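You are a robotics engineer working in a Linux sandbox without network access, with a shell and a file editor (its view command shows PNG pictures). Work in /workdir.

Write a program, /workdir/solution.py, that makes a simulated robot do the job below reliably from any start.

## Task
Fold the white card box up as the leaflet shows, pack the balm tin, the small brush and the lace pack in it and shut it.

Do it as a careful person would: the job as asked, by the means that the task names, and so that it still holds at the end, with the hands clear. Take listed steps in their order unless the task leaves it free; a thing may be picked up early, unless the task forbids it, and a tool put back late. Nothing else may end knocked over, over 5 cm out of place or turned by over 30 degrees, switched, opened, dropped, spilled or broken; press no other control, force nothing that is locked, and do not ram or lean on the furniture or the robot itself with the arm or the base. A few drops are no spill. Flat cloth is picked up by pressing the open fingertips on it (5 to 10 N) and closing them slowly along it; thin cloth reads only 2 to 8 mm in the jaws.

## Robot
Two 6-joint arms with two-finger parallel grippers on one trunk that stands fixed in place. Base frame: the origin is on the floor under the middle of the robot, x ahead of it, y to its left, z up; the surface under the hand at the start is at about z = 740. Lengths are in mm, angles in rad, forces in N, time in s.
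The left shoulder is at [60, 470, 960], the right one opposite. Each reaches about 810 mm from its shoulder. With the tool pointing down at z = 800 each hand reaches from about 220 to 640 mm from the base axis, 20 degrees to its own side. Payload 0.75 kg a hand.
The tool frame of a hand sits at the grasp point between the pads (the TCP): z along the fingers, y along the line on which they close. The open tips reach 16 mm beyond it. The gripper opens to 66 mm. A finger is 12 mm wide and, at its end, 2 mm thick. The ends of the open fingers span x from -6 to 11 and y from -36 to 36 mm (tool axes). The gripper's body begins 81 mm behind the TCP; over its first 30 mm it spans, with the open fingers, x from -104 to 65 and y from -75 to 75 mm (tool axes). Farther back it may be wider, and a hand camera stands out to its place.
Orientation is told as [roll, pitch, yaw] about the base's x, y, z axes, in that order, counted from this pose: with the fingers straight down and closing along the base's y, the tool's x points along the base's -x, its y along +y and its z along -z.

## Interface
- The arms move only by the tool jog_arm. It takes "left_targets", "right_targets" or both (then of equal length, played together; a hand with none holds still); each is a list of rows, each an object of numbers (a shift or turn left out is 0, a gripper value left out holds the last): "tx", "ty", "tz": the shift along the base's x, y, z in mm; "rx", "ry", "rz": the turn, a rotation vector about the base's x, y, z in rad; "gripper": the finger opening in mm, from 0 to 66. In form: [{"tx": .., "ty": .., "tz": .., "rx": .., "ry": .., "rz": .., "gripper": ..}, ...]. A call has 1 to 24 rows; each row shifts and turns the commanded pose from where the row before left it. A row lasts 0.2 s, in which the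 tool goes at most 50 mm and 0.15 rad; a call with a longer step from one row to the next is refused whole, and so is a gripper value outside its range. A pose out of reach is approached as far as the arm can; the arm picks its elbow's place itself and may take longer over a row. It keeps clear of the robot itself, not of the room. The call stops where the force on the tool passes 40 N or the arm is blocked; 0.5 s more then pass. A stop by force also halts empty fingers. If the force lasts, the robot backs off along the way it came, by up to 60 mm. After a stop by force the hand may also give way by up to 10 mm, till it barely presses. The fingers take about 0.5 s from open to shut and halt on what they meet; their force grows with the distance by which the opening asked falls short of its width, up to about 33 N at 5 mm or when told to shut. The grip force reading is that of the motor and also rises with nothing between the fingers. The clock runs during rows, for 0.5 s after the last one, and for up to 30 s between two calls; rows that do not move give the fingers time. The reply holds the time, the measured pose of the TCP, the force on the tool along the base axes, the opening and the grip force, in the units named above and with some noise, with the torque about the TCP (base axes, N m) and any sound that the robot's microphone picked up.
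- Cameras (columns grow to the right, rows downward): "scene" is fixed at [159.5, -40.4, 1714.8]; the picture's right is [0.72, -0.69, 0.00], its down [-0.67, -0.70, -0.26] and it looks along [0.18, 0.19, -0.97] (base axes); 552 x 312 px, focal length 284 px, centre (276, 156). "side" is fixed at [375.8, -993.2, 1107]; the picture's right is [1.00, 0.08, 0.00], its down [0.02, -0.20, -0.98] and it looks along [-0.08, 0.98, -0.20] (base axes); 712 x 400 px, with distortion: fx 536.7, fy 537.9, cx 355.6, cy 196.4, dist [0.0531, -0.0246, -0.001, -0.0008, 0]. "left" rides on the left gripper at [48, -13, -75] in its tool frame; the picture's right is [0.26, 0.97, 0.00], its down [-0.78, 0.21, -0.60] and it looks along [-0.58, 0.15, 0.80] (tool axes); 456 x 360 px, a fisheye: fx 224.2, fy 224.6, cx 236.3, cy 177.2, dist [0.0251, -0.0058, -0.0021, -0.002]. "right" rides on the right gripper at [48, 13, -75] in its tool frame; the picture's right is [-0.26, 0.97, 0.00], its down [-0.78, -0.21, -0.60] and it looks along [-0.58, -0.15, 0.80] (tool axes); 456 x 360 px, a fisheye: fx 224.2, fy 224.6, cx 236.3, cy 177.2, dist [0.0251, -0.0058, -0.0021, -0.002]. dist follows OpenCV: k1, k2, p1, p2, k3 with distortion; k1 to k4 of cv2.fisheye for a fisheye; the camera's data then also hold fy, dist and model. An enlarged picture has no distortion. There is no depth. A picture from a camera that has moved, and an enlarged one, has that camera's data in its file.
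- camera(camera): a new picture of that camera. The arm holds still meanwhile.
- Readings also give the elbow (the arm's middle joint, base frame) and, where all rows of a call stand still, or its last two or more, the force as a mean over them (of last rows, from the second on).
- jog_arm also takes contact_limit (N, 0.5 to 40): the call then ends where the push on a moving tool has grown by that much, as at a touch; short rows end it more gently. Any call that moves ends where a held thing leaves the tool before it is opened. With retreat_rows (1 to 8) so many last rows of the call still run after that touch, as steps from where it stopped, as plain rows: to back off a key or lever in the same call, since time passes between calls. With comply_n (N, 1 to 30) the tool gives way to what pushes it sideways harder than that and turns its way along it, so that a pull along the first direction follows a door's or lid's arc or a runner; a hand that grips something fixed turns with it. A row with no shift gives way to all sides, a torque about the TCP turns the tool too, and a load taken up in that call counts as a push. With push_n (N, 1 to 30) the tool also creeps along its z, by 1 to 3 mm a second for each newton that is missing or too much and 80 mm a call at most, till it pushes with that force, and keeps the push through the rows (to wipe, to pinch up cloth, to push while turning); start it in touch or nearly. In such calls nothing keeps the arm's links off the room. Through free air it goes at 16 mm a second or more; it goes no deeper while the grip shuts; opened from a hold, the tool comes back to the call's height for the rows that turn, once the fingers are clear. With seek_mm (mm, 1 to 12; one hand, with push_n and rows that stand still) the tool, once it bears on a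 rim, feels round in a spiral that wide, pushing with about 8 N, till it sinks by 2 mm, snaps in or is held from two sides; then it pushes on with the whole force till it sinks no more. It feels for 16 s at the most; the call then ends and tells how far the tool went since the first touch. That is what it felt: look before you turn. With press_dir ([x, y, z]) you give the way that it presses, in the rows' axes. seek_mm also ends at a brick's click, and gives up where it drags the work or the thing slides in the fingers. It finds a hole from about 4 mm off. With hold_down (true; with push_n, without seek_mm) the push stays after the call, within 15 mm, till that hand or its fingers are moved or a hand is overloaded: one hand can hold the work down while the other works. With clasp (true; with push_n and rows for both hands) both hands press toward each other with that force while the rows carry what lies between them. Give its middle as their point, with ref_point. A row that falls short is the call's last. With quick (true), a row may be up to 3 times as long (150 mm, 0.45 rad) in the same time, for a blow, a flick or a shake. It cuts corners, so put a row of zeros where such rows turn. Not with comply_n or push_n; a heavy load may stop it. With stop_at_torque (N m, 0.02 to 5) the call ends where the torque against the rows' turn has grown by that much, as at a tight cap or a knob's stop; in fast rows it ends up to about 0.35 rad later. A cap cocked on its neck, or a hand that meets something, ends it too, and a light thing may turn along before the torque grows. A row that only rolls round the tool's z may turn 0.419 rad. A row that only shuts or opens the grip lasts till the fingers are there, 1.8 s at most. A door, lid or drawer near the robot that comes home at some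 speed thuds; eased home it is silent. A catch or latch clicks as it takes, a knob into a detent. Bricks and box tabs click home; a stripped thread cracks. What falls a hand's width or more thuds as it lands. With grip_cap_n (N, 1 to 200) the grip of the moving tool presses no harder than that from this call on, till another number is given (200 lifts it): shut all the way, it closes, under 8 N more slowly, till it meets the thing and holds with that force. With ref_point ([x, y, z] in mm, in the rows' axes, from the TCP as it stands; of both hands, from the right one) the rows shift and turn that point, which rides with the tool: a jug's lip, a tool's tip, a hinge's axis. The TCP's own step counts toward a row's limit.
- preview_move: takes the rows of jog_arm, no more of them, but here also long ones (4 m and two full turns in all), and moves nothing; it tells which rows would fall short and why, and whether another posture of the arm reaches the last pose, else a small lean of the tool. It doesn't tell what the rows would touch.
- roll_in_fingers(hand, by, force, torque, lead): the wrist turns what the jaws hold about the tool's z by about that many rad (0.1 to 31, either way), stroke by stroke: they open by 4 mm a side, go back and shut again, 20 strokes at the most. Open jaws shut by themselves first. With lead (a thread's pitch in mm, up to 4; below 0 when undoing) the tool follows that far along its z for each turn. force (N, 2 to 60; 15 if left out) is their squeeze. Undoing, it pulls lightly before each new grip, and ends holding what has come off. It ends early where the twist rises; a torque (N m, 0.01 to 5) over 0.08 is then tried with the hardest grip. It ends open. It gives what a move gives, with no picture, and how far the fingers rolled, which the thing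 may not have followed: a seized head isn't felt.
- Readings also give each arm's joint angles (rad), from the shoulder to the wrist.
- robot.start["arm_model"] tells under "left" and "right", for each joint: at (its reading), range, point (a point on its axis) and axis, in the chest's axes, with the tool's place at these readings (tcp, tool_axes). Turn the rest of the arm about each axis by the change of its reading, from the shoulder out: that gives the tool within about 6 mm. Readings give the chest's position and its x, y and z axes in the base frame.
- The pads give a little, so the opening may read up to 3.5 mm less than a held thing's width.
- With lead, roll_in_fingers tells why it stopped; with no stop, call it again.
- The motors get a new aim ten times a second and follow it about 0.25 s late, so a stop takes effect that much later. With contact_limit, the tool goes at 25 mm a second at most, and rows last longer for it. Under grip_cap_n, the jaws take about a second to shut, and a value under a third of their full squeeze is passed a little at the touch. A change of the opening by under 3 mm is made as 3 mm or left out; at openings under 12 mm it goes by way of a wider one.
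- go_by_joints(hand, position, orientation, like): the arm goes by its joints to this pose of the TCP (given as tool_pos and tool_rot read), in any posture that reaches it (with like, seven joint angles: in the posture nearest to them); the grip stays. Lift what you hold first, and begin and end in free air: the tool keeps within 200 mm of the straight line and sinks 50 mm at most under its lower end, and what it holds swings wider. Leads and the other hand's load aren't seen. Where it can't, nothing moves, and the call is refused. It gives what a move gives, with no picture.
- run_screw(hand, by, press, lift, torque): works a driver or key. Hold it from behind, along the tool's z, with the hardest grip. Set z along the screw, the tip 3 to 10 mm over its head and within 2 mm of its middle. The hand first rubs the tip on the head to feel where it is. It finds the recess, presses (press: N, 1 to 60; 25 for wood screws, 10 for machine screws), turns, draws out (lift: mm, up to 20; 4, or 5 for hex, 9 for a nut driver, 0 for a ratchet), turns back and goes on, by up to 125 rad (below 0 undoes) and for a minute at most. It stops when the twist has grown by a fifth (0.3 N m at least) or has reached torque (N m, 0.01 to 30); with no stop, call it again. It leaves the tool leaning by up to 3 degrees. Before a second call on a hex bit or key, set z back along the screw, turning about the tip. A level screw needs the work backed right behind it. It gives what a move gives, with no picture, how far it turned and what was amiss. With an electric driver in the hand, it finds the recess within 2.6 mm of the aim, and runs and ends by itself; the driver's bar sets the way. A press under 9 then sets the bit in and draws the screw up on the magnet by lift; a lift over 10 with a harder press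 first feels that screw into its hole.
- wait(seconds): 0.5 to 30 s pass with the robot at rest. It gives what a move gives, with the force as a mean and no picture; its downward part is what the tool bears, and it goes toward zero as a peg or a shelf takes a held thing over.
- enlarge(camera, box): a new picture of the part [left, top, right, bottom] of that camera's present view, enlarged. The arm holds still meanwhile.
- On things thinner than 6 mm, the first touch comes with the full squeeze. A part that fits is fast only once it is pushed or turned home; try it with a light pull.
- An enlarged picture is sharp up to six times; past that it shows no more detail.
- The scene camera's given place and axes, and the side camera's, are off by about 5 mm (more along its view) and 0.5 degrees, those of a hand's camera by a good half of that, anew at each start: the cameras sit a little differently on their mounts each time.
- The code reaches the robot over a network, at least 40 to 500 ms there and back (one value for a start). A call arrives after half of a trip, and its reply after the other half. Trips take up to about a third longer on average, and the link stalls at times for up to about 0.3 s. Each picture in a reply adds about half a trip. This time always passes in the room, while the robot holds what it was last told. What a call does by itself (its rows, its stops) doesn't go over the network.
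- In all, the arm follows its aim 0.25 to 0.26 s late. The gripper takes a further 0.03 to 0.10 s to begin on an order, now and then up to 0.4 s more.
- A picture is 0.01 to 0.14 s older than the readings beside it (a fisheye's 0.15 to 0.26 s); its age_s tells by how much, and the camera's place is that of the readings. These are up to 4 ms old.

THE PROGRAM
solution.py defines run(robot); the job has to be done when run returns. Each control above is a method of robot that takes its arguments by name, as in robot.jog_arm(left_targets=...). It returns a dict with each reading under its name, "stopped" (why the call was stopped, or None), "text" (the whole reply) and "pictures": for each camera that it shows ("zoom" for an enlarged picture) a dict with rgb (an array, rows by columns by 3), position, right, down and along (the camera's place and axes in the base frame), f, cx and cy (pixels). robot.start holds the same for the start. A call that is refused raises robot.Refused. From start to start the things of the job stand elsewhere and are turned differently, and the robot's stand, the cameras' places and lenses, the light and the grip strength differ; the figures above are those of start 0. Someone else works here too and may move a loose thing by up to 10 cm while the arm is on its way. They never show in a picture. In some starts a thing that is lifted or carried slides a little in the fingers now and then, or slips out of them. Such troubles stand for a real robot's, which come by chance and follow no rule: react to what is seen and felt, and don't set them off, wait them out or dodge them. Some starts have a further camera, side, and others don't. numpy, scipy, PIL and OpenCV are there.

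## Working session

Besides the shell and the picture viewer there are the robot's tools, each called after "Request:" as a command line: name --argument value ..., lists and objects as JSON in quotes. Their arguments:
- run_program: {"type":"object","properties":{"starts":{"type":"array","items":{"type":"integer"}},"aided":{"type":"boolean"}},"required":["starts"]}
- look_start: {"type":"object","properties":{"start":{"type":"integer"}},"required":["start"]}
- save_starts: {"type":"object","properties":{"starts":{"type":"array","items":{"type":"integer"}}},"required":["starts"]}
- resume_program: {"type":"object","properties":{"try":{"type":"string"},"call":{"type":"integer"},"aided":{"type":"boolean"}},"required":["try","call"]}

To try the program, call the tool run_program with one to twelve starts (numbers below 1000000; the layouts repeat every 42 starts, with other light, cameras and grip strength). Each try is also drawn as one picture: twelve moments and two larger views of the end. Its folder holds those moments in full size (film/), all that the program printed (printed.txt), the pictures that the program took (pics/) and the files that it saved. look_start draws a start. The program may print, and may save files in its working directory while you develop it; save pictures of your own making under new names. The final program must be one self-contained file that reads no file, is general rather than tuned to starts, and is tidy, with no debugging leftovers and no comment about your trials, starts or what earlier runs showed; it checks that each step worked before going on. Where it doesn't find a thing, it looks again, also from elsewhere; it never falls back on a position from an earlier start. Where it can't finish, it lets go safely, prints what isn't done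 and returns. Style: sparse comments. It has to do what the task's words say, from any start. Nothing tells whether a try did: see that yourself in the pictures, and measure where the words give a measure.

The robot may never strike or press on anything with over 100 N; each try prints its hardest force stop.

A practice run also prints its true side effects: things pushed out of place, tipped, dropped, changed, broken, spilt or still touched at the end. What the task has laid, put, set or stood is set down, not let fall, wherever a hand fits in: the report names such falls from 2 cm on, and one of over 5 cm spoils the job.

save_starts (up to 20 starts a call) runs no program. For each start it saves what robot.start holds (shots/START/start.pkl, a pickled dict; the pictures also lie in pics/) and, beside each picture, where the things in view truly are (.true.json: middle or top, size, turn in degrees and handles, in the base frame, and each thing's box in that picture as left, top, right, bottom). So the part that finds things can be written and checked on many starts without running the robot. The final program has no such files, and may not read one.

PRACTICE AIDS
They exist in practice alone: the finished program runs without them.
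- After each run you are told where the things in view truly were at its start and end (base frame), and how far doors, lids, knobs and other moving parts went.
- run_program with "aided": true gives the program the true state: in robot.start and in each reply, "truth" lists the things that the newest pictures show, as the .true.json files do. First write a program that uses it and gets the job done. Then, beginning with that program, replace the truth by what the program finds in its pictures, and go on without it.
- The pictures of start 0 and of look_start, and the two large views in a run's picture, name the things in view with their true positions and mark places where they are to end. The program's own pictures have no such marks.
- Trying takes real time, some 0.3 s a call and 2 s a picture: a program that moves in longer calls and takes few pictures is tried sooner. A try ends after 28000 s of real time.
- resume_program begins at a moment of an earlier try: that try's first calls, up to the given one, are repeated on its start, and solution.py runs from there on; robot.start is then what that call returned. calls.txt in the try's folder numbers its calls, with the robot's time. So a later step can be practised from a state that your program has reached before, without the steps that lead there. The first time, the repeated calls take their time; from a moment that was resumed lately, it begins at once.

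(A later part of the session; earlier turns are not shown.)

```bash
cd /workdir/dev; sed -n 720,1200p final.py
```

```text
        """The fixed obstacles' heights together with those of these points."""
        layer = np.zeros(self.room.shape, np.float32)
        np.maximum.at(layer, self.cells(points), points[:, 2] - TABLE)
        return np.maximum(self.fixed[1], cv2.dilate(layer, disc(9 / self.cell)))

    def cells(self, P):
        ij = np.round((P[..., :2] - self.low) / self.cell).astype(int)
        return ij[..., 0].clip(0, self.room.shape[0] - 1), ij[..., 1].clip(0, self.room.shape[1] - 1)

    def at(self, layer, P):
        return layer[self.cells(P)]


def stance(K, at, lean=0.0, pitch=0.0, flip=False, side=0.0):
    """Fingertip frame, closing along K's x and leaning toward it; the point side mm along the jaws is put at at."""
    R = turn(EY, lean) @ turn(EX, pitch) @ turn(EZ, -90) @ DOWN
    return K @ frame(R @ turn(EZ, 180 * flip), vec(*at) - side * R[:, 1])


def on_bow(start, end, bow, share):
    return start + share * (end - start) + 4 * share * (1 - share) * bow


class Arm:
    """One arm. Its poses are frames midway between the fingertips, with the joints' offsets taken out."""

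    def __init__(self, robot, hand, offsets):
        self.robot, self.hand, self.offsets, self.clicks = robot, hand, offsets, 0
        self.note(robot.start)
        self.lens = self.mount = self.other = None

    def note(self, reply):
        def get(key):
            return np.array(reply[f"{self.hand}_{key}"], float)
        self.read = frame(Rotation.from_euler("xyz", get("tool_rot")).as_matrix() @ DOWN, get("tool_pos"))
        self.joints = get("joint angles")[[0, 1, 3, 4, 5, 6]]
        self.force, self.width, self.squeeze = get("ft_force"), float(get("width")), float(get("grasp_force"))
        self.clicks += reply["text"].partition("heard")[2].split("\n")[0].count("click")

    def true(self, read):
        return chain(self.hand, self.joints + self.offsets)[0] @ inv(chain(self.hand, self.joints)[0]) @ read

    @property
    def pose(self):
        return self.true(self.read) @ TIP

    def solve(self, T):
        return joints_for(self.hand, T @ inv(TIP))

    def raw(self, T, near):
        """What the readings tell when the fingertips are at T, and the joints' true angles there."""
        q = nearest_wrist(self.solve(T), near)
        return chain(self.hand, q - self.offsets)[0] @ inv(chain(self.hand, q)[0]) @ T @ inv(TIP), q

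    def picture(self):
        """A picture lags behind the readings, so the arm comes to rest first."""
        self.note(self.robot.wait(seconds=0.5))
        return View(self.robot.camera(camera=self.hand)["pictures"][self.hand])

    def send(self, rows, **options):
        for i in range(0, len(rows), 24):
            reply = self.robot.jog_arm(**{self.hand + "_targets": rows[i:i + 24]}, **options)
            self.note(reply)
            self.other.note(reply)
            if reply["stopped"]:
                return False
        return True

    def play(self, poses, grips=None, start=None, step=38.0, swing=7.0, **options):
        """Through these poses in one go, counted from start (else from where the hand is)."""
        A, rows = self.pose if start is None else start, []
        P, q = self.raw(A, self.joints)
        for i, B in enumerate(poses):
            far, angle = gap(A, B)
            count = int(max(far / step, angle / swing)) + 1
            for k in range(count):
                Q, q = self.raw(between(A, B, (k + 1) / count), q)
                move = np.r_[Q[:3, 3] - P[:3, 3], log_rot(Q[:3, :3] @ P[:3, :3].T)]
                parts = int(max(np.linalg.norm(move[:3]) / 49, np.linalg.norm(move[3:]) / 0.148)) + 1
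                row = dict(zip(("tx", "ty", "tz", "rx", "ry", "rz"), map(float, move / parts)))
                if grips is not None and grips[i] is not None:
                    row["gripper"] = float(np.clip(grips[i], 0, 66))
                rows, P = rows + [row] * parts, Q
            A = B
        return self.send(rows, **options)

    def go(self, T, grip=None, within=1.5, tries=4, **options):
        """To a pose in free air, correcting till it is there."""
        T, stops = self.tipped(T, 594), 0
        for _ in range(tries):
            stops += not self.play([T], [grip], **options)
            if stops > 1:
                return False
            far, angle = gap(self.pose, T)
            if far < within and angle < within / 2:
                break
        return gap(self.pose, T)[0] < max(8, within)

    def loaded(self):
        return self.width > 8 and self.squeeze > 5

    def nudge(self, by, grip=None, **options):
        return self.play([frame(p=by) @ self.pose], [grip], **options)

    def grip(self, width, cap=200):
        return self.send([{"gripper": float(width)}], grip_cap_n=cap)

    def tipped(self, T, span=562.0):
        """T, leant toward the shoulder about its fingertips as far as the reach asks for."""
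        axis = unit(np.cross(T[:3, 3] - SHOULDER[self.hand], EZ))
        for angle in range(0, 50, 2):
            leant = about(turn(axis, angle), T[:3, 3]) @ T
            if np.linalg.norm(apply(leant, -216 * EZ) - SHOULDER[self.hand]) < span:
                break
        return leant

    def strain(self, poses):
        """How awkward runs of poses are for the joints: 0 if easy, over 10 if they can't be done."""
        poses = np.asarray(poses)
        q = self.solve(poses)
        q[..., 3::2] = np.unwrap(q[..., 3::2], axis=-2)
        room = np.minimum(q - JOINT_LOW, JOINT_HIGH - q).min((-1, -2))
        wrist = poses[..., :3, 3] - 216 * poses[..., :3, 2]
        span = np.linalg.norm(wrist - SHOULDER[self.hand], axis=-1).max(-1)
        trunk = np.linalg.norm((abs(wrist) - TRUNK).clip(0), axis=-1).min(-1)
        worst = np.max([(0.35 - room) / 0.3, (0.45 - q[..., 4].min(-1)) / 0.4, (span - 555) / 45, (84 - trunk) / 14], 0)
        return 10 * worst.clip(0) ** 2 + 50 * (worst - 1).clip(0)

    def travel(self, T, grip=None, height=TABLE + 130, within=4.0, load=np.zeros((1, 3)), bow=np.zeros(3)):
        """Up, across by the joints' way, and down to T.

        It goes higher where that tilts the load (points in the tips' frame); bow shifts the middle of the way.
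        """
        first, top = (self.tipped(raised(P, max(0, height - P[2, 3])), 590) for P in (self.pose, T))
        poses = [first]
        start, end = nearest_wrist(self.solve(first), self.joints), self.solve(top)
        count = int(max(abs(end - start).max() / 0.35, np.linalg.norm(bow) / 18)) + 1
        for share in np.arange(1, count) / count:
            R = chain(self.hand, start + (end - start) * share)[0][:3, :3]
            dip = (load @ T[2, :3]).min() - (load @ R[2]).min()
            poses.append(frame(R, on_bow(first[:3, 3], top[:3, 3], bow, share) + max(0, dip) * EZ))
        self.play(poses + [top], [None] + [grip] * len(poses))
        if gap(self.pose, top)[0] > 30 and not self.go(top, grip, 15):
            raise Stuck(f"the {self.hand} arm is held up on its way")
        return self.go(T, grip, within)

    def press(self, force, most=50.0, over=None):
        """Down in small steps till the reading has that force; with a frame given, the tips are kept over it."""
        while self.force[2] < force and most > 0:
            step = float(np.clip((force + 1 - self.force[2]) / (4 if self.force[2] < 7 else 6), 0.7, 4.0))
            most -= step
            x, y = (0, 0) if over is None else ((over - self.pose)[:2, 3] / 2).clip(-1.5, 1.5)
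            if not self.send([{"tx": float(x), "ty": float(y), "tz": -step}]):
                return False
        if self.force[2] > force + 7:
            self.send([{"tz": float(self.force[2] - force - 3) / 6}])
        return most > 0

    def slide(self, T, force):
        """Along the table to T, keeping up the press."""
        for _ in range(int(gap(self.pose, T)[0] / 25 + gap(self.pose, T)[1] / 8) + 4):
            far, angle = gap(self.pose, T)
            if far < 3 and angle < 1.5:
                break
            B = between(self.pose, T, 1 / max(1, far / 25, angle / 8))
            B[2, 3] = self.pose[2, 3] + np.clip((self.force[2] - force) / 4, -2, 3)
            if not self.play([B], step=9, swing=3):
                return False
        return True


def block(x, y, h, step=14.0):
    axes = [np.linspace(a, b, int(np.ceil((b - a) / step)) + 1) for a, b in (x, y, (-h[1], -h[0]))]
    P = np.stack(np.meshgrid(*axes), -1).reshape(-1, 3)
    return P[((P == P.min(0)) | (P == P.max(0))).any(1)]


BODY = np.vstack([block((-30, 30), (-75, 75), (97, 121)), block((-112, -30), (-24, 24), (106, 158)),
                  block((30, 68), (-36, 36), (76, 120)), block((-36, 36), (-36, 36), (121, 250), 20)])


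def gripper(opening):
    """Points on the gripper's surface, in the fingertip frame."""
    h = np.arange(0, 97, 8.0)
    wide, thick = np.interp(h, (0, 20, 62), (5, 10, 30)), np.interp(h, (0, 62), (2, 26))
    fingers = [np.stack([a * wide, b * (opening / 2 + c * thick), -h], 1)
               for a in (-1, 0, 1) for b in (-1, 1) for c in (0, 1)]
    return np.vstack(fingers + [BODY])


BOX = np.eye(4)


class Move:
    """One way to do a step: frames that a hand passes through, with its opening and a price on top."""

    def __init__(self, arm, poses, opening, price=0.0, **how):
        self.arm, self.poses, self.opening, self.price = arm, np.array(poses), opening, price
        self.__dict__.update(how)

    def points(self, least=0.0):
        hand = gripper(self.opening)
        return np.vstack([apply(T, hand[-hand[:, 2] >= least]) for T in self.poses])

    def underside(self):
        P = self.points()
        P = P[np.argsort(P[:, 2])]
        return P[np.unique(np.round(P[:, 0] / 16) + 1000 * np.round(P[:, 1] / 16), return_index=True)[1]]


def spread_over(places, points):
    return points @ places[:, :3, :3].swapaxes(1, 2) + places[:, None, :3, 3]


def nearness(tree, points, room):
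    return (max(0, room - tree.query(points, distance_upper_bound=room)[0].min()) / (room / 4)) ** 2


def keep_off(moves, points, room=8.0, least=60.0):
    """Adds a price to each move for bringing the hand, from so far above its tips on, near to these points."""
    tree = cKDTree(points)
    for move in moves:
        move.price += nearness(tree, move.points(least), room)
    return moves


def alone(moves):
    return [(0, move) for move in moves]


def together(first, second):
    trees, points = [cKDTree(move.points()) for move in first], [move.points() for move in second]
    return [(nearness(tree, P, 32), a, b) for a, tree in zip(first, trees) for b, P in zip(second, points)]


def pins(arm, xs, ys, angles):
    """Ways to hold the box down with two fingertips; of the given rows, earlier ones hold better."""
    moves = [Move(arm, [stance(BOX, (x, y, HALF), 0, pitch * HANDED[arm.hand], flip)], 60, pitch / 40 + abs(y - ys[0]) / 40)
             for x, y, pitch, flip in grid(xs, ys, (12, 22, 32), (0, 1))]
    card = card_points(angles)
    return sorted(keep_off(moves, card[card[:, 2] > 10], 8, 0), key=lambda move: move.price)[:36]


class Cell:
    """The two arms and what they know of the bench."""

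    def __init__(self, robot):
        self.robot, self.box, self.bench, self.things = robot, Tracker(), None, {}
        self.left, self.right = self.arms = [Arm(robot, hand, self.box.x[PART[hand]]) for hand in SHOULDER]
        self.left.other, self.right.other = self.right, self.left

    def park(self, *arms):
        for arm in arms:
            T = frame(DOWN, (270, -470 * HANDED[arm.hand], TABLE + 360))
            if gap(arm.pose, T)[0] > 40:
                arm.travel(T, None, self.headroom() + 40, 30)

    def scene(self, middle=None, across=None):
        """A scene picture; with a point given, an enlarged one of so many mm round it."""
        if middle is None:
            return View(self.robot.camera(camera="scene")["pictures"]["scene"])
        whole = View(self.robot.start["pictures"]["scene"])
        rows = min(across / np.linalg.norm(whole.pose[:3, 3] - middle) * whole.focal[0], whole.h)
        half = rows / 2 * vec(whole.w / whole.h, 1)
        corner = (whole.project(middle) - half).clip(0, vec(whole.w, whole.h) - 2 * half)
        part = [int(v) for v in (*corner, *corner + 2 * half)]
        return View(self.robot.enlarge(camera="scene", box=part)["pictures"]["zoom"])

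    def picture(self, arm):
        view = arm.picture()
        arm.lens = inv(arm.read) @ view.pose if arm.lens is None else arm.lens
        arm.mount = find_mount(view, arm.lens, arm.width) if arm.mount is None else arm.mount
        return view

    def overlook(self):
        """Finds the box from above, with both arms out of the way."""
        self.park(*self.arms)
        for far, angle, loose, share in ((6, 2, 0, 0.6), (25, 10, 6, 0.6), (70, 25, 12, 0.6), (25, 10, 0, 0.5)):
            self.box.moved(far, angle)
            self.box.shaken([name for name in HINGES if name != "top"], loose)
            if self.box.update(self.scene(apply(self.box.pose, (0, 55, 0)), 500 + 2 * far), None, share):
                return
        self.box.moved(40, 15)
        if not self.seen_by_hand(self.box.update):
            raise Stuck("the box can't be made out")

    def seen_by_hand(self, found_in):
        """Holds one hand's camera after the other high over the table, till found_in(view, arm) says yes."""
        for arm in self.arms:
            above = stance(planar(350, -130 * HANDED[arm.hand], 90), (0, 0, 260))
            arm.travel(arm.tipped(above), 66, self.headroom(), 15)
            view = self.picture(arm)
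            found = arm.mount is not None and found_in(view, arm)
            self.park(arm)
            if found:
                return True
        return False

    def look(self, arm):
        view = arm.picture()
        if self.box.update(view, arm):
            return True
        self.box.moved(20, 8)
        return self.box.update(view, arm)

    def hover(self, arm, T, grip=66):
        """Goes to a frame given on the box, and looks at the box from there."""
        for _ in range(4):
            far, angle = gap(arm.pose, self.box.pose @ T)
            if far > 100 or angle > 60:
                arm.travel(self.box.pose @ T, grip, self.headroom(), 8)
            else:
                arm.go(self.box.pose @ T, grip, 6, 2)
            if not self.look(arm):
                self.overlook()
            elif gap(arm.pose, self.box.pose @ T)[0] < 25:
                return True
        arm.travel(self.box.pose @ T, grip, self.headroom())
        return False

    def inspect(self, arm, hinge, views):
        """Looks from one of these frames after the other, till the hinge's angle is known."""
        for T in views:
            if self.bump(Move(arm, [T], 66), self.box.pose[None])[0] < 20:
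                self.hover(arm, T)
                if self.box.doubt(hinge) < 3.5:
                    return
        self.overlook()

    def headroom(self):
        return TABLE + max(110, card_points(self.box.angles)[:, 2].max() + 40)

    def calibrate(self, arm):
        """Looks at the blank from several postures, which shows the offsets of the arm's joints."""
        if arm is self.left:
            views = ((0, 70, 180, 0, 0, 0), (30, -10, 120, 35, 25, 0), (-20, 130, 130, -30, -20, 15),
                     (0, 120, 130, 110, 0, -20), (0, 0, 120, 170, -20, 0))
        else:
            views = ((0, -190, 170, 180, 0, 15), (-40, -170, 130, 140, 20, 15), (40, -170, 130, 215, -15, 15))
        for x, y, z, heading, lean, pitch in views:
            at = apply(self.box.pose, (x, y, z))[:2] - SHOULDER[arm.hand][:2]
            at = SHOULDER[arm.hand][:2] + at * min(1, 640 / np.linalg.norm(at))
            arm.travel(arm.tipped(stance(planar(*at, heading), z * EZ, lean, pitch)), 66, within=15)
            view = self.picture(arm)
            if arm.mount is not None:
                self.box.update(view, arm)
        if arm.mount is None:
            arm.mount = arm.lens

    def survey(self):
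        for arm in self.arms:
            self.picture(arm)
        self.park(*self.arms)
        whole = self.scene()
        for y in (250, 150, 350):
            self.box.moved(70, 22, planar(420, y, 0))
            if self.box.update(whole, None):
                break
        self.overlook()
        self.calibrate(self.left)
        self.overlook()
        self.chart(self.scene())

    def chart(self, whole):
        """Finds the loose things and the bare table."""
        patch = Patch(whole, self.box.camera(whole.pose, None)[0], (100, -560), (900, 840), 3.0)
        solids = card_polygons(self.box.pose, self.box.angles)
        movable = patch.mask(solids, 7)
        patch.on_table(patch.mask(solids, 40) & ~movable)
        for name in THINGS:
            patch.known &= ~movable
            pose, fit = patch.find(name, vec(450, 0), 380)
            self.things[name] = pose if fit > 0.6 else self.look_closer(name, solids)
            solids.append(patch.solid(name, self.things[name]))
            movable |= patch.mask(solids[-1:], 12)
        self.bench = Bench(patch, movable)

    def look_closer(self, name, solids):
        """A thing's likeliest place, beside these solids, in enlarged pictures of the whole table."""
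        finds = []
        for middle in grid((340, 580), (-240, 0, 240), [TABLE]):
            view = self.scene(middle, 480)
            patch = Patch(view, self.box.camera(view.pose, None)[0], middle[:2] - 240, middle[:2] + 240, 2.0)
            patch.known &= ~patch.mask(solids, 7)
            patch.on_table(patch.xy[..., 0] > 260)
            finds.append(patch.find(name, middle, 170))
        return max(finds, key=lambda find: find[1])[0]

    def bump(self, move, places, heights=None):
        """How near a move, with its frames set on each of these places, comes to obstacles and to the table's edge."""
        P = spread_over(places, move.underside())
        high = self.bench.at(self.bench.height if heights is None else heights, P)
        depth = np.where(high > 10, high + TABLE + 10 - P[..., 2], 0).max(1).clip(0)
        beyond = np.where(P[..., 2] < TABLE + 12, self.bench.front + 16 - P[..., 0], 0).max(1).clip(0)
        return (depth / 4.5) ** 2 + (beyond / 5) ** 2

    def cost(self, move, places, heights=None):
        return move.price + move.arm.strain(places[:, None] @ move.poses) + self.bump(move, places, heights)

    def rank(self, ways, places):
        """The cost of each way (a price, and a move for one hand or for each) at each place."""
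        costs = {move: self.cost(move, places) for move in {move for way in ways for move in way[1:]}}
        return np.array([price + sum(costs[move] for move in moves) for price, *moves in ways])

    def choose(self, ways):
        return ways[self.rank(ways, self.box.pose[None]).argmin()][1:]

    def place_for(self, steps, later=(), angles=None, start=None):
        """The best place for the box: the steps (each a list of ways) have to go well there, the later ones should."""
        start, bench = self.box.pose if start is None else start, self.bench
        angles = self.box.angles if angles is None else angles
        yaws = np.arange(-45, 46, 9.0) if max(angles.get("sideL", 0), angles.get("sideR", 0)) > 60 else [yaw_of(start)]
        spots = np.r_[[(*start[:2, 3], yaw_of(start))], grid(np.arange(275, 600, 15.0), np.arange(-60, 420, 15.0), yaws)]
        outline = card_points(angles, 14)
        outline = outline[outline[:, 2] < 70][::5]
        places, halfway = (np.array([planar(*p, TABLE + HALF) for p in s]) for s in (spots, (spots + spots[0]) / 2))
        room, passing = (bench.at(bench.room, spread_over(T, outline)).min(1) for T in (places, halfway))
        total = ((20 - room).clip(0) / 6) ** 2 + ((min(8, room[0]) - passing).clip(0) / 4) ** 2
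        total += ((bench.front + 70 - spots[:, 0]).clip(0) / 5) ** 2
        total += 1.5 + np.linalg.norm(spots[:, :2] - spots[0, :2], axis=1) / 200
        total[0] = ((3 - room[0]).clip(0) / 4) ** 2
        for weight, most, group in ((1.0, np.inf, steps), (0.3, 8.0, later)):
            for ways in group:
                keep = total <= np.partition(total, min(len(total) - 1, 60))[:61].max() + 10
                places, total = places[keep], total[keep]
                total += weight * self.rank(ways, places).min(0).clip(0, most)
        return places[total.argmin()]

    def ready_for(self, steps, later=(), enough=0.0):
        """Shifts the box to where these steps go well, unless they cost no more than enough where it is."""
        room = self.bench.at(self.bench.room, apply(self.box.pose, card_points(self.box.angles, 14))).min()
        if room > 3 and sum(self.rank(ways, self.box.pose[None]).min() for ways in steps) < enough:
            return False
        goal = self.place_for(steps, later)
        far, angle = gap(goal, self.box.pose)
        if far > 12 or angle > 5:
            contents = self.contents()
            self.shift(goal)
            self.take_along(contents)
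        return far > 12 or angle > 5

    def contents(self):
        """The things that lie on the box's floor, in the box's frame."""
        local = {name: inv(self.box.pose) @ T for name, T in self.things.items()}
        return {name: T for name, T in local.items() if (abs(T[:2, 3]) < (90, 70)).all()}

    def take_along(self, contents):
        self.things.update({name: self.box.pose @ T for name, T in contents.items()})

    def pin(self, move):
        """Holds the box down with two fingertips."""
        self.hover(move.arm, raised(move.poses[0], 70), move.opening)
        move.arm.go(raised(self.box.pose @ move.poses[0], 8), within=4, tries=2)
        move.arm.press(20)

    def holding(self, move):
        """Whether the hand still stands on the box; if so, its press is made good."""
        return gap(move.arm.pose, self.box.pose @ move.poses[0])[0] < 20 and move.arm.press(18, 12)

    def unpin(self, move):
        if move.arm.pose[2, 3] > TABLE + 50:
            return
        move.arm.play([move.arm.pose @ frame(p=-25 * EZ), raised(move.arm.pose @ frame(p=-60 * EZ), 25)])

    def holds(self):
        """Ways to take hold of the box: by a standing side wall, or else with two fingertips on its floor."""
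        moves = []
        for name, s in (("sideL", -1), ("sideR", 1)):
            for flip, pitch, y in grid((0, 1), (-30, -15, 0, 15, 30), (-15, 15)):
                T = stance(BOX, (s * 91.5, y, 24), 0, pitch, flip)
                if self.box.angles[name] > 60:
                    moves.append(Move(self.left, [T], 34, abs(pitch) / 30, wall=name))
                    moves.append(Move(self.right, [T], 34, abs(pitch) / 30, wall=name))
        if not moves:
            moves = [Move(self.left, [stance(planar(0, 0, heading, HALF), 0 * EZ, 0, pitch)], 66, abs(pitch) / 30,
                          wall=None) for heading, pitch in grid(np.arange(0, 360, 45), (-20, 0, 20))]
        return keep_off(moves, card_points(self.box.angles))

    def draw_by_wall(self, move, goal):
        arm, box, T = move.arm, self.box, move.poses[0]
        overhang = np.sign(T[0, 3]) * 49 * np.cos(np.radians(box.angles[move.wall]))
```

```bash
cd /workdir/dev; sed -n 1200,1620p final.py
```

```text
        overhang = np.sign(T[0, 3]) * 49 * np.cos(np.radians(box.angles[move.wall]))
        arm.go(box.pose @ frame(p=(overhang, 0, 34)) @ T, within=3, tries=2)
        arm.go(box.pose @ T, within=3)
        arm.grip(0, 25)
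        if arm.width > 0.8:
            lift, first = arm.pose[2, 3] + 2 - (goal @ T)[2, 3], box.pose
            arm.play([raised(between(first, goal, k / 8) @ T, lift) for k in range(1, 9)], step=16, swing=4)
            arm.go(raised(goal @ T, lift), within=4, tries=2)
        box.moved(8, 3, arm.pose @ inv(T))
        box.shaken([move.wall], 3 if arm.width > 0.8 else 15)
        arm.grip(move.opening)

    def shift(self, goal, far=10.0, angle=4.0):
        for _ in range(3):
            off = gap(self.box.pose, goal)
            if off[0] < far and off[1] < angle:
                return
            moves = self.holds()
            for share in (1, 0.7, 0.4):
                stop = between(self.box.pose, goal, share)
                costs = [self.cost(move, np.array([self.box.pose, stop])).sum() for move in moves]
                if min(costs) < 9:
                    break
            move = moves[int(np.argmin(costs))]
            arm, T = move.arm, move.poses[0]
            self.park(arm.other)
            self.hover(arm, raised(T, 75), move.opening)
            if move.wall:
                self.draw_by_wall(move, stop)
            else:
                arm.go(raised(self.box.pose @ T, 8), within=4, tries=2)
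                arm.press(16)
                arm.slide(stop @ T, 15)
                self.box.moved(15, 6, arm.pose @ inv(T))
            arm.nudge(75 * EZ)
            if not self.look(arm):
                self.overlook()
            far, angle = far + 3, angle + 1


BERTHS = {"small brush": (-22, -22), "lace pack": (-30, 26), "balm tin": (48, 18)}
HANDOVER = vec(320, -40)


def body_of(name):
    """Points on a thing's surface."""
    length, width, height = THINGS[name][0]
    P = block((-length / 2, length / 2), (-width / 2, width / 2), (-height, 0), 9)
    if name == "balm tin":
        P[:, :2] *= width / 2 / np.linalg.norm(P[:, :2], axis=1, keepdims=True).clip(width / 2)
    return P


def with_fingers(name):
    """Points over a thing's footprint and over the strips beside it where the fingers go."""
    return block(*[(-a / 2, a / 2) for a in vec(*THINGS[name][0][:2]) + (0, 30)], (0, 0), 20)


def overhang(P):
    """How far points in the box frame stand out of the space that the lid's wings and flap leave free."""
    return max(abs(P[:, 0]).max() - 85, -56 - P[:, 1].min(), P[:, 1].max() - 69)


class Carrier:
    """Finds, takes and sets down the things that are to be packed."""

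    def __init__(self, cell):
        self.cell, self.misses = cell, []

    def spot(self, name, view, arm, reach):
        """Looks for a thing in a picture, round its last known place: on the table and on the box's floor."""
        cell, near = self.cell, self.cell.things[name][:3, 3]
        camera, _ = cell.box.camera(view.pose, arm)
        patch = Patch(view, camera, near[:2] - reach - 70, near[:2] + reach + 70, 1 + reach / 150)
        floor, *walls = card_polygons(cell.box.pose, cell.box.angles)
        seen = patch.known & ~patch.mask([patch.solid(n, T) for n, T in cell.things.items() if n != name], 3)
        room = cell.bench.at(cell.bench.fixed[0], patch.xy)
        table = seen & (room > 0) & ~patch.mask([floor] + walls, 4)
        inside = seen & patch.mask([floor]) & ~patch.mask(walls, 2)
        bare = (room > 10) & (patch.xy[..., 0] > cell.bench.front + 15)
        pose, fit = None, 0
        for area, ground, settle, lift in ((table, table & bare, patch.on_table, 0),
                                           (inside, inside, patch.on_card, 2 * HALF)):
            if ground.sum() > 200:
                patch.known = area
                settle(ground)
                found, quality = patch.find(name, near, reach)
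                if quality > fit:
                    pose, fit = raised(found, lift), quality
        if fit > 0.42:
            cell.things[name] = pose
        return fit > 0.42

    def search(self, name):
        """Looks for a thing from above in ever wider circles, then with the hands' cameras."""
        cell = self.cell
        cell.park(*cell.arms)
        for reach in (40, 160, 400):
            if self.spot(name, cell.scene(cell.things[name][:3, 3], 2 * reach + 160), None, reach):
                return True
        return cell.seen_by_hand(lambda view, arm: self.spot(name, view, arm, 260))

    def is_packed(self, name, slack=0.0):
        return overhang(apply(inv(self.cell.box.pose), footprint(name, self.cell.things[name]))) < slack

    def others(self, name):
        return np.vstack([apply(T, body_of(n)) for n, T in self.cell.things.items() if n != name])

    def round_about(self, name):
        box = self.cell.box
        card = apply(box.pose, card_points(box.angles))
        return np.r_[self.others(name), card[card[:, 2] > TABLE + 5]]

    def grasps(self, name, most=22):
        """Ways to hold a thing, in its own frame, priced for taking it where it lies."""
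        here, ways = self.cell.things[name], []
        round_one = name == "balm tin"
        headings, leans = (np.arange(0, 360, 30), (0, -12, 12)) if round_one else ((90, 270), (0, -6, 6, -13, 13, -20, 20))
        near = cKDTree(apply(inv(here), self.round_about(name)))
        for arm in self.cell.arms:
            best = []
            for lean, pitch in grid(leans, (0, -15, 15, -28, 28, -40, 40)):
                at, price = (1 + abs(lean) / 2 + abs(pitch) / 12) * EZ, (lean / 7) ** 2 + (pitch / 22) ** 2
                moves = [Move(arm, [stance(planar(0, 0, heading, 0), at, lean, pitch)], 60, price, heading=heading)
                         for heading in headings]
                for move in moves:
                    missed = sum(hand is arm and far < 15 and angle < 12 for hand, T in self.misses
                                 for far, angle in [gap(T, here @ move.poses[0])])
                    move.price += nearness(near, move.points(), 5) + max(0, 8 - move.points(60)[:, 2].min()) + 4 * missed
                    move.price = self.cell.cost(move, here[None], self.cell.bench.fixed[1])[0]
                best += sorted(moves, key=lambda move: move.price)[:2]
            ways += sorted(best, key=lambda move: move.price)[:most]
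        return ways

    def berth(self, name):
        """A thing's place in the box, shifted if another one lies too near to it."""
        others = [footprint(n, inv(self.cell.box.pose) @ T)[:, :2].astype(np.float32)
                  for n, T in self.cell.things.items() if n != name]
        rim, margin = np.unique(body_of(name)[:, :2], axis=0), 4 if name == "balm tin" else 11

        def price(spot):
            overlap = max(cv2.pointPolygonTest(outline, tuple(p), True) for outline in others for p in rim + spot)
            crowding = (max(0, overlap + margin) / 3) ** 2 + (max(0, overhang(rim + spot) + 9) / 2) ** 2
            return crowding + np.linalg.norm(spot - BERTHS[name]) / 6
        return min(BERTHS[name] + grid(*[np.arange(-16, 17, 4.0)] * 2), key=price)

    def stowing(self, name):
        """Ways to set a thing down at its berth in the box."""
        box, moves, spot, opening = self.cell.box, [], self.berth(name), THINGS[name][0][1] + 6
        for grasp in self.grasps(name):
            for heading in (90, 270):
                berth = planar(*spot, heading - grasp.heading, HALF)
                moves.append(Move(grasp.arm, berth @ grasp.poses, opening, grasp.price, grasp=grasp, berth=berth))
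        keep_off(moves, card_points(box.angles), 6, 20)
        return alone(keep_off(moves, apply(inv(box.pose), self.others(name)), 3, 0))

    def into_box(self, name):
        move, = self.cell.choose(self.stowing(name))
        return move.grasp, self.cell.box.pose @ move.berth

    def aside(self, name, swept=None, toward=None):
        """The grasp and the free spot that together cost least, and that cost."""
        goals, prices = self.free_spots(name, swept, toward)
        heights = self.cell.bench.heights_with(self.round_about(name))
        options = [(prices + self.cell.cost(move, goals, heights), move) for move in self.grasps(name, 12)]
        costs, move = min(options, key=lambda option: option[0].min())
        return move, goals[costs.argmin()], costs.min()

    def away(self, name, swept):
        """Out of the box's way at once, or by way of a spot where the other hand can take over."""
        direct, here = self.aside(name, swept), self.cell.things[name]
        if direct[2] < 9 or np.linalg.norm(here[:2, 3] - HANDOVER) < 130:
            return direct
        move, goal, cost = self.aside(name, toward=HANDOVER)
        self.cell.things[name] = goal
        cost += self.aside(name, swept)[2]
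        self.cell.things[name] = here
        return min(direct, (move, goal, cost), key=lambda plan: plan[2])

    def room_at(self, name, P):
        """How far each set of points is from the other things, the card, the obstacles and the table's edge."""
        bench, box = self.cell.bench, self.cell.box
        taken = bench.covered_by(np.r_[self.others(name), apply(box.pose, card_points(box.angles) * 1.1)])
        return np.minimum(bench.at(np.minimum(bench.fixed[0], -taken - 14), P), P[..., 0] - bench.front).min(-1)

    def free_spots(self, name, swept, toward):
        """Places on the bare table, clear of the other things and of the card, and their prices."""
        bench, here = self.cell.bench, self.cell.things[name]
        spots = grid(np.arange(bench.front + 27, 700, 16.0), np.arange(-420, 480, 16.0), np.arange(0, 360, 30.0))
        spots = spots[bench.at(bench.room, spots) > 30]
        places = np.array([planar(*p) for p in spots])
        P = spread_over(places, with_fingers(name))
        room = self.room_at(name, P)
        reach = np.min([np.linalg.norm(spots[:, :2] - at[:2], axis=1) for at in SHOULDER.values()], 0)
        way = np.linalg.norm(spots[:, :2] - (here[:2, 3] if toward is None else toward), axis=1)
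        prices = ((14 - room).clip(0) / 5) ** 2 + (way + 2.5 * (reach - 540).clip(0)) / (170 if toward is None else 40)
        if swept is not None:
            prices += ((bench.at(swept, P).max(1) + 26).clip(0) / 9) ** 2
        keep = np.argsort(prices)[:900]
        return places[keep], prices[keep]

    def drags(self, name):
        """Ways to slide a thing toward a shoulder with two fingertips on its top: cost, move and goal."""
        cell, here, size = self.cell, self.cell.things[name], THINGS[name][0]
        heights = cell.bench.heights_with(self.round_about(name))
        for arm, angle, far in product(cell.arms, range(-40, 41, 20), (45, 75)):
            way = far * turn(EZ, angle) @ unit((SHOULDER[arm.hand] - here[:3, 3]) * (1, 1, 0))
            places = np.array([frame(p=share * way) @ here for share in (0, 0.5, 1)])
            room = self.room_at(name, spread_over(places[1:], with_fingers(name))).min()
            price = (angle / 25) ** 2 + (75 - far) / 10 + (max(0, 4 - room) / 5) ** 2
            for quarter, pitch in product(range(4), (-50, -38, -25, 25, 38, 50)):
                T = stance(planar(0, 0, 90 * quarter, size[2]), 0 * EZ, 0, pitch)
                move = Move(arm, [T], size[quarter % 2] / 2, price + (pitch / 30) ** 2)
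                yield cell.cost(move, places, heights).max(), move, places[-1]

    def draw_near(self, name, bearable):
        """Slides a thing nearer if it lies far off and even its best grasp is dearer than bearable."""
        cell, here = self.cell, self.cell.things[name]
        far = min(np.linalg.norm(here[:2, 3] - at[:2]) for at in SHOULDER.values())
        if far < 620 or min(move.price for move in self.grasps(name, 1)) < bearable:
            return
        cost, move, goal = min(self.drags(name), key=lambda drag: drag[0])
        if cost < 20:
            arm, T = move.arm, move.poses[0]
            cell.park(arm.other)
            arm.travel(raised(here @ T, 50), move.opening, cell.headroom())
            arm.go(raised(here @ T, 8), within=3, tries=3)
            arm.press(12, 24, here @ T)
            arm.slide(goal @ T, 11)
            arm.nudge(60 * EZ)
            cell.things[name] = between(here, goal, 0.7)
            self.search(name)

    def take(self, name, planner):
        """Picks a thing up for the goal that the planner gives; tells the grasp and the goal."""
        cell, width, sought = self.cell, THINGS[name][0][1], False
        for attempt in range(8):
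            self.draw_near(name, max(10, 26 - 5 * attempt))
            here = cell.things[name]
            move, goal = planner()[:2]
            arm, T = move.arm, move.poses[0]
            cell.park(arm.other)
            arm.travel(raised(here @ T, 70), 66, cell.headroom(), 6)
            sought = not self.spot(name, arm.picture(), arm, 50) and not sought
            if sought:
                if not self.search(name):
                    raise Stuck(f"the {name} can't be found")
                continue
            turned = (yaw_of(cell.things[name]) - yaw_of(here) + 90) % 180 - 90
            cell.things[name] = frame(turn(EZ, yaw_of(here) + turned * (name != "balm tin")), cell.things[name][:3, 3])
            if gap(here, cell.things[name])[0] > 25 or gap(here, cell.things[name])[1] > 20:
                continue
            here = cell.things[name]
            arm.go(raised(here @ T, 26), min(66, width + 24), 2)
            if arm.go(raised(here @ T, 6), within=2.5, tries=2):
                arm.press(7, 14, here @ T)
            if arm.pose[2, 3] < (here @ T)[2, 3] + 5:
                if not arm.grip(0, 25):
                    arm.grip(0, 25)
                if arm.loaded() and arm.width < width + 5:
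                    return arm, inv(here) @ arm.pose, goal
                arm.grip(66)
            self.misses.append((arm, here @ T))
            arm.nudge(70 * EZ)
        raise Stuck(f"the {name} can't be picked up")

    def way_between(self, name, arm, start, end):
        """The bow that takes a thing past what stands on the table rather than over it, and the points on it."""
        bench, reach = self.cell.bench, THINGS[name][0][0] / 2
        bows = np.arange(-160, 161, 20.0)[:, None] * unit_rows(np.cross(end - start, EZ))
        lines = on_bow(start, end, bows[:, None], np.linspace(0, 1, 30)[:, None])
        rooms = bench.at(bench.fixed[0], lines), self.room_at(name, lines[:, :, None])
        crowding = sum(weight * (reach + 15 - room).clip(0, 70) ** 2 for weight, room in zip((3, 1), rooms))
        tall = bench.at(bench.fixed[1], lines[:, :, None] + grid((-85, 0, 85), (-85, 0, 85), [0])).max(2) > 120
        far = np.linalg.norm((lines - SHOULDER[arm.hand])[..., :2], axis=2)
        stretch = (far.max(1) - max(520, *far[0, [0, -1]])).clip(0)
        steps = np.linalg.norm(np.gradient(lines, axis=1), axis=2)
        best = (((1 + crowding / 800 + 20 * tall) * steps).sum(1) + stretch ** 2).argmin()
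        return bows[best], lines[best, :, :2]

    def height_along(self, name, line):
        """How high a thing has to be lifted on its way, for its own sake and for the hand's."""
        bench, P, reach = self.cell.bench, self.round_about(name), THINGS[name][0][0] / 2
        spare = np.interp(cKDTree(line).query(P[:, :2])[0], (reach + 12, reach + 40, 130, 150), (0, 90, 90, 300))
        fixed = bench.at(bench.fixed[1], line[:, None] + grid(*[(-reach / 2, 0, reach / 2)] * 2))
        return max(10, min(fixed.max(), 80), (P[:, 2] - TABLE - spare).max()) + 13

    def bring(self, arm, down, level, load, bow):
        """Lifts what a hand holds to a level, and lowers it toward a pose till it bears; False if it is lost."""
        last = arm.pose
        for move in (lambda: arm.go(raised(last, max(20, level - last[2, 3])), within=4, tries=3),
                     lambda: arm.travel(raised(down, level - down[2, 3]), None, level, 3, load, bow),
                     lambda: arm.go(raised(down, 13), within=2.5, tries=3),
                     lambda: arm.press(max(arm.force[2], 2) + 5, 24, down)):
            move()
            if not arm.loaded():
                return False
        return True

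    def carry(self, name, planner):
        """Moves a thing to the planner's goal, or back if it meets something there; False if it is lost on the way."""
        arm, T, goal = self.take(name, planner)
        origin = self.cell.things[name]
        bow, line = self.way_between(name, arm, origin[:3, 3], goal[:3, 3])
        level = TABLE + T[2, 3] + self.height_along(name, line)
        T[:2, 3] -= (T[:2, 3] @ unit(T[:2, 1])) * unit(T[:2, 1])
        for place in (goal, origin):
            if not self.bring(arm, place @ T, level, apply(inv(T), body_of(name)), bow):
                arm.nudge(40 * EZ, 66)
                return False
            if arm.pose[2, 3] < (place @ T)[2, 3] + 13:
                break
            self.misses.append((arm, origin @ T))
        self.cell.things[name] = place
        arm.grip(max(arm.width, THINGS[name][0][1] - 3) + 8)
        arm.play([arm.pose @ frame(p=-25 * EZ), raised(arm.pose @ frame(p=-50 * EZ), 40)])
        return True

    def stays(self, name, swept):
        """Whether a thing is clear of the swept area, or less in the way there than anywhere else."""
        depth = self.cell.bench.at(swept, apply(self.cell.things[name], body_of(name))).max()
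        if depth < -14 or depth > 30:
            return depth < 0
        move, _, cost = self.away(name, swept)
        return cost - move.price > 8 + ((depth + 14) / 8) ** 2

    def clear(self, points):
        """Sets aside the things that lie near these points."""
        swept = self.cell.bench.covered_by(points)
        for name in sorted(THINGS, key=lambda n: self.cell.things[n][1, 3]):
            for _ in range(4):
                if self.stays(name, swept):
                    break
                self.carry(name, lambda: self.away(name, swept))
                self.search(name)


# name: where along the crease the fingers work, heading toward the parent, width of the panel
CREASES = {"sideL": ((-91.5, 0), 0, 49.5), "sideR": ((91.5, 0), 180, 49.5), "inner": ((0, -123.5), 90, 51.5),
           "flap": ((0, 253.6), -90, 40.4), "wingL": ((-87.2, 200), 0, 41.3), "wingR": ((87.2, 200), 180, 41.3)}
MOST_LEAN = 38.0
SWEEP = [(0, 46, -7), (9, 42, -7), (17, 37, -7), (24, 30, -7), (31, 22, -6)]


def on_panel(reach, angle):
    return vec(-reach * np.cos(np.radians(angle)), 0, reach * np.sin(np.radians(angle)))


class Pinch:
    """Bends a panel with one hand: one tip pins the parent while the other finger carries the panel up and over."""

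    def __init__(self, cell, name):
        at, heading, self.width = CREASES[name]
        self.cell, self.name, self.crease, self.failed = cell, name, planar(*at, heading, 0), []

    @property
    def angle(self):
        return self.cell.box.angles[self.name]

    def ways(self):
        moves = []
        for flip, pitch in grid((0, 1), (0, -0.5, 0.5)):
            poses = [stance(self.crease, (pin, 0, 3), lean, lean * pitch, flip, opening / 2)
                     for pin, lean, opening in ((62 - self.width, 0, 66), (25, 20, 55), (38, MOST_LEAN, 30))]
            looks_away = poses[0][:2, 0] @ unit(vec(0, 60) - poses[0][:2, 3])
            price = 0.4 * (1 + looks_away) + 2 * abs(pitch) + self.failed.count((flip, pitch))
            moves.append(Move(self.cell.left, poses, 66, price, flip=flip, pitch=pitch))
        return alone(moves)

    def hand(self, pin, z, lean, opening):
        pitch = max(lean, 0) * self.move.pitch
        return self.cell.box.pose @ stance(self.crease, (pin, 0, z), lean, pitch, self.move.flip, opening / 2)

    def lift(self, attempt):
        """The first bend of a flat panel, whose edge only friction carries."""
        arm, pin, lean, push = self.move.arm, 62 - self.width, -2.7, (6, 12)[attempt % 2]
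        arm.go(self.hand(pin, 7, lean, 66), within=1.2)
        for force in (21, 18, 15):
            arm.press(force)
            if arm.grip(self.width - (12 if self.name == "inner" else 7.5), 20):
                break
        opening = arm.width
        arm.play([self.hand(pin + push * share, 0, to, opening) for share, to in ((0.5, 3), (1, 14), (1, 26), (1, 40))],
                 start=self.hand(pin, 0, lean, opening), swing=7.5)
        return pin, 40, opening

    def bend(self, peak):
        arm, width, angle = self.move.arm, self.width, self.angle
        pin, lean, planned = np.clip(59.5 + on_panel(width, angle)[0], 62.0 - width, 46.0), 2.0, 66.0

        def opening_at(lean, panel):
            across = np.radians(panel - lean)
            reach = width if panel - lean < 90 else pin * np.sin(np.radians(lean)) / np.sin(across)
            return pin * np.cos(np.radians(lean)) + reach * np.cos(across) + 1
        arm.go(self.hand(pin, 7, lean, 66), within=1.2)
        arm.press(17)
        for _ in range(20):
            opening = arm.width
            touching = arm.squeeze > 5 or opening < opening_at(lean, max(angle, lean) + 6) - 4
            sliding = opening < opening_at(lean, 55 + lean)
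            ease = np.clip((arm.force[2] - (24 if sliding else 20)) / 5, -2, 2)
            to = min(MOST_LEAN, lean + 7) if touching else lean
            asked = max(opening - 6, opening_at(MOST_LEAN, min(peak, 155)))
            expected = opening - 2 if arm.squeeze > 5 and not sliding else asked
            arm.play([self.hand(pin, ease, to, expected)], [asked], start=self.hand(pin, 0, lean, planned), swing=3.6,
                     grip_cap_n=22 if sliding else 11)
            done = lean == MOST_LEAN and arm.width > opening - 1.5
            lean, planned = to, expected
            if done:
                break
        if peak > 160 and pin > width and arm.width < opening_at(MOST_LEAN, 125):
            arm.play([self.hand(pin, 0, 8, planned)], start=self.hand(pin, 0, lean, planned), swing=3.6, grip_cap_n=30)
            arm.play([self.hand(pin, 0, lean, planned)], start=self.hand(pin, 0, 8, planned))
        return pin, lean, planned

    def let_go(self, pin, lean, planned):
        openings = list(np.arange(66, self.move.arm.width, -5.0)[::-1]) or [66]
        shares = np.arange(len(openings)) / len(openings)
        poses = [self.hand(pin, 1.5 + 6 * share ** 2, lean * (1 - 0.7 * share), w) for share, w in zip(shares, openings)]
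        self.move.arm.play(poses, openings, start=self.hand(pin, 0, lean, planned))
        self.move.arm.play([self.hand(pin, 65, 0, 66)])
```

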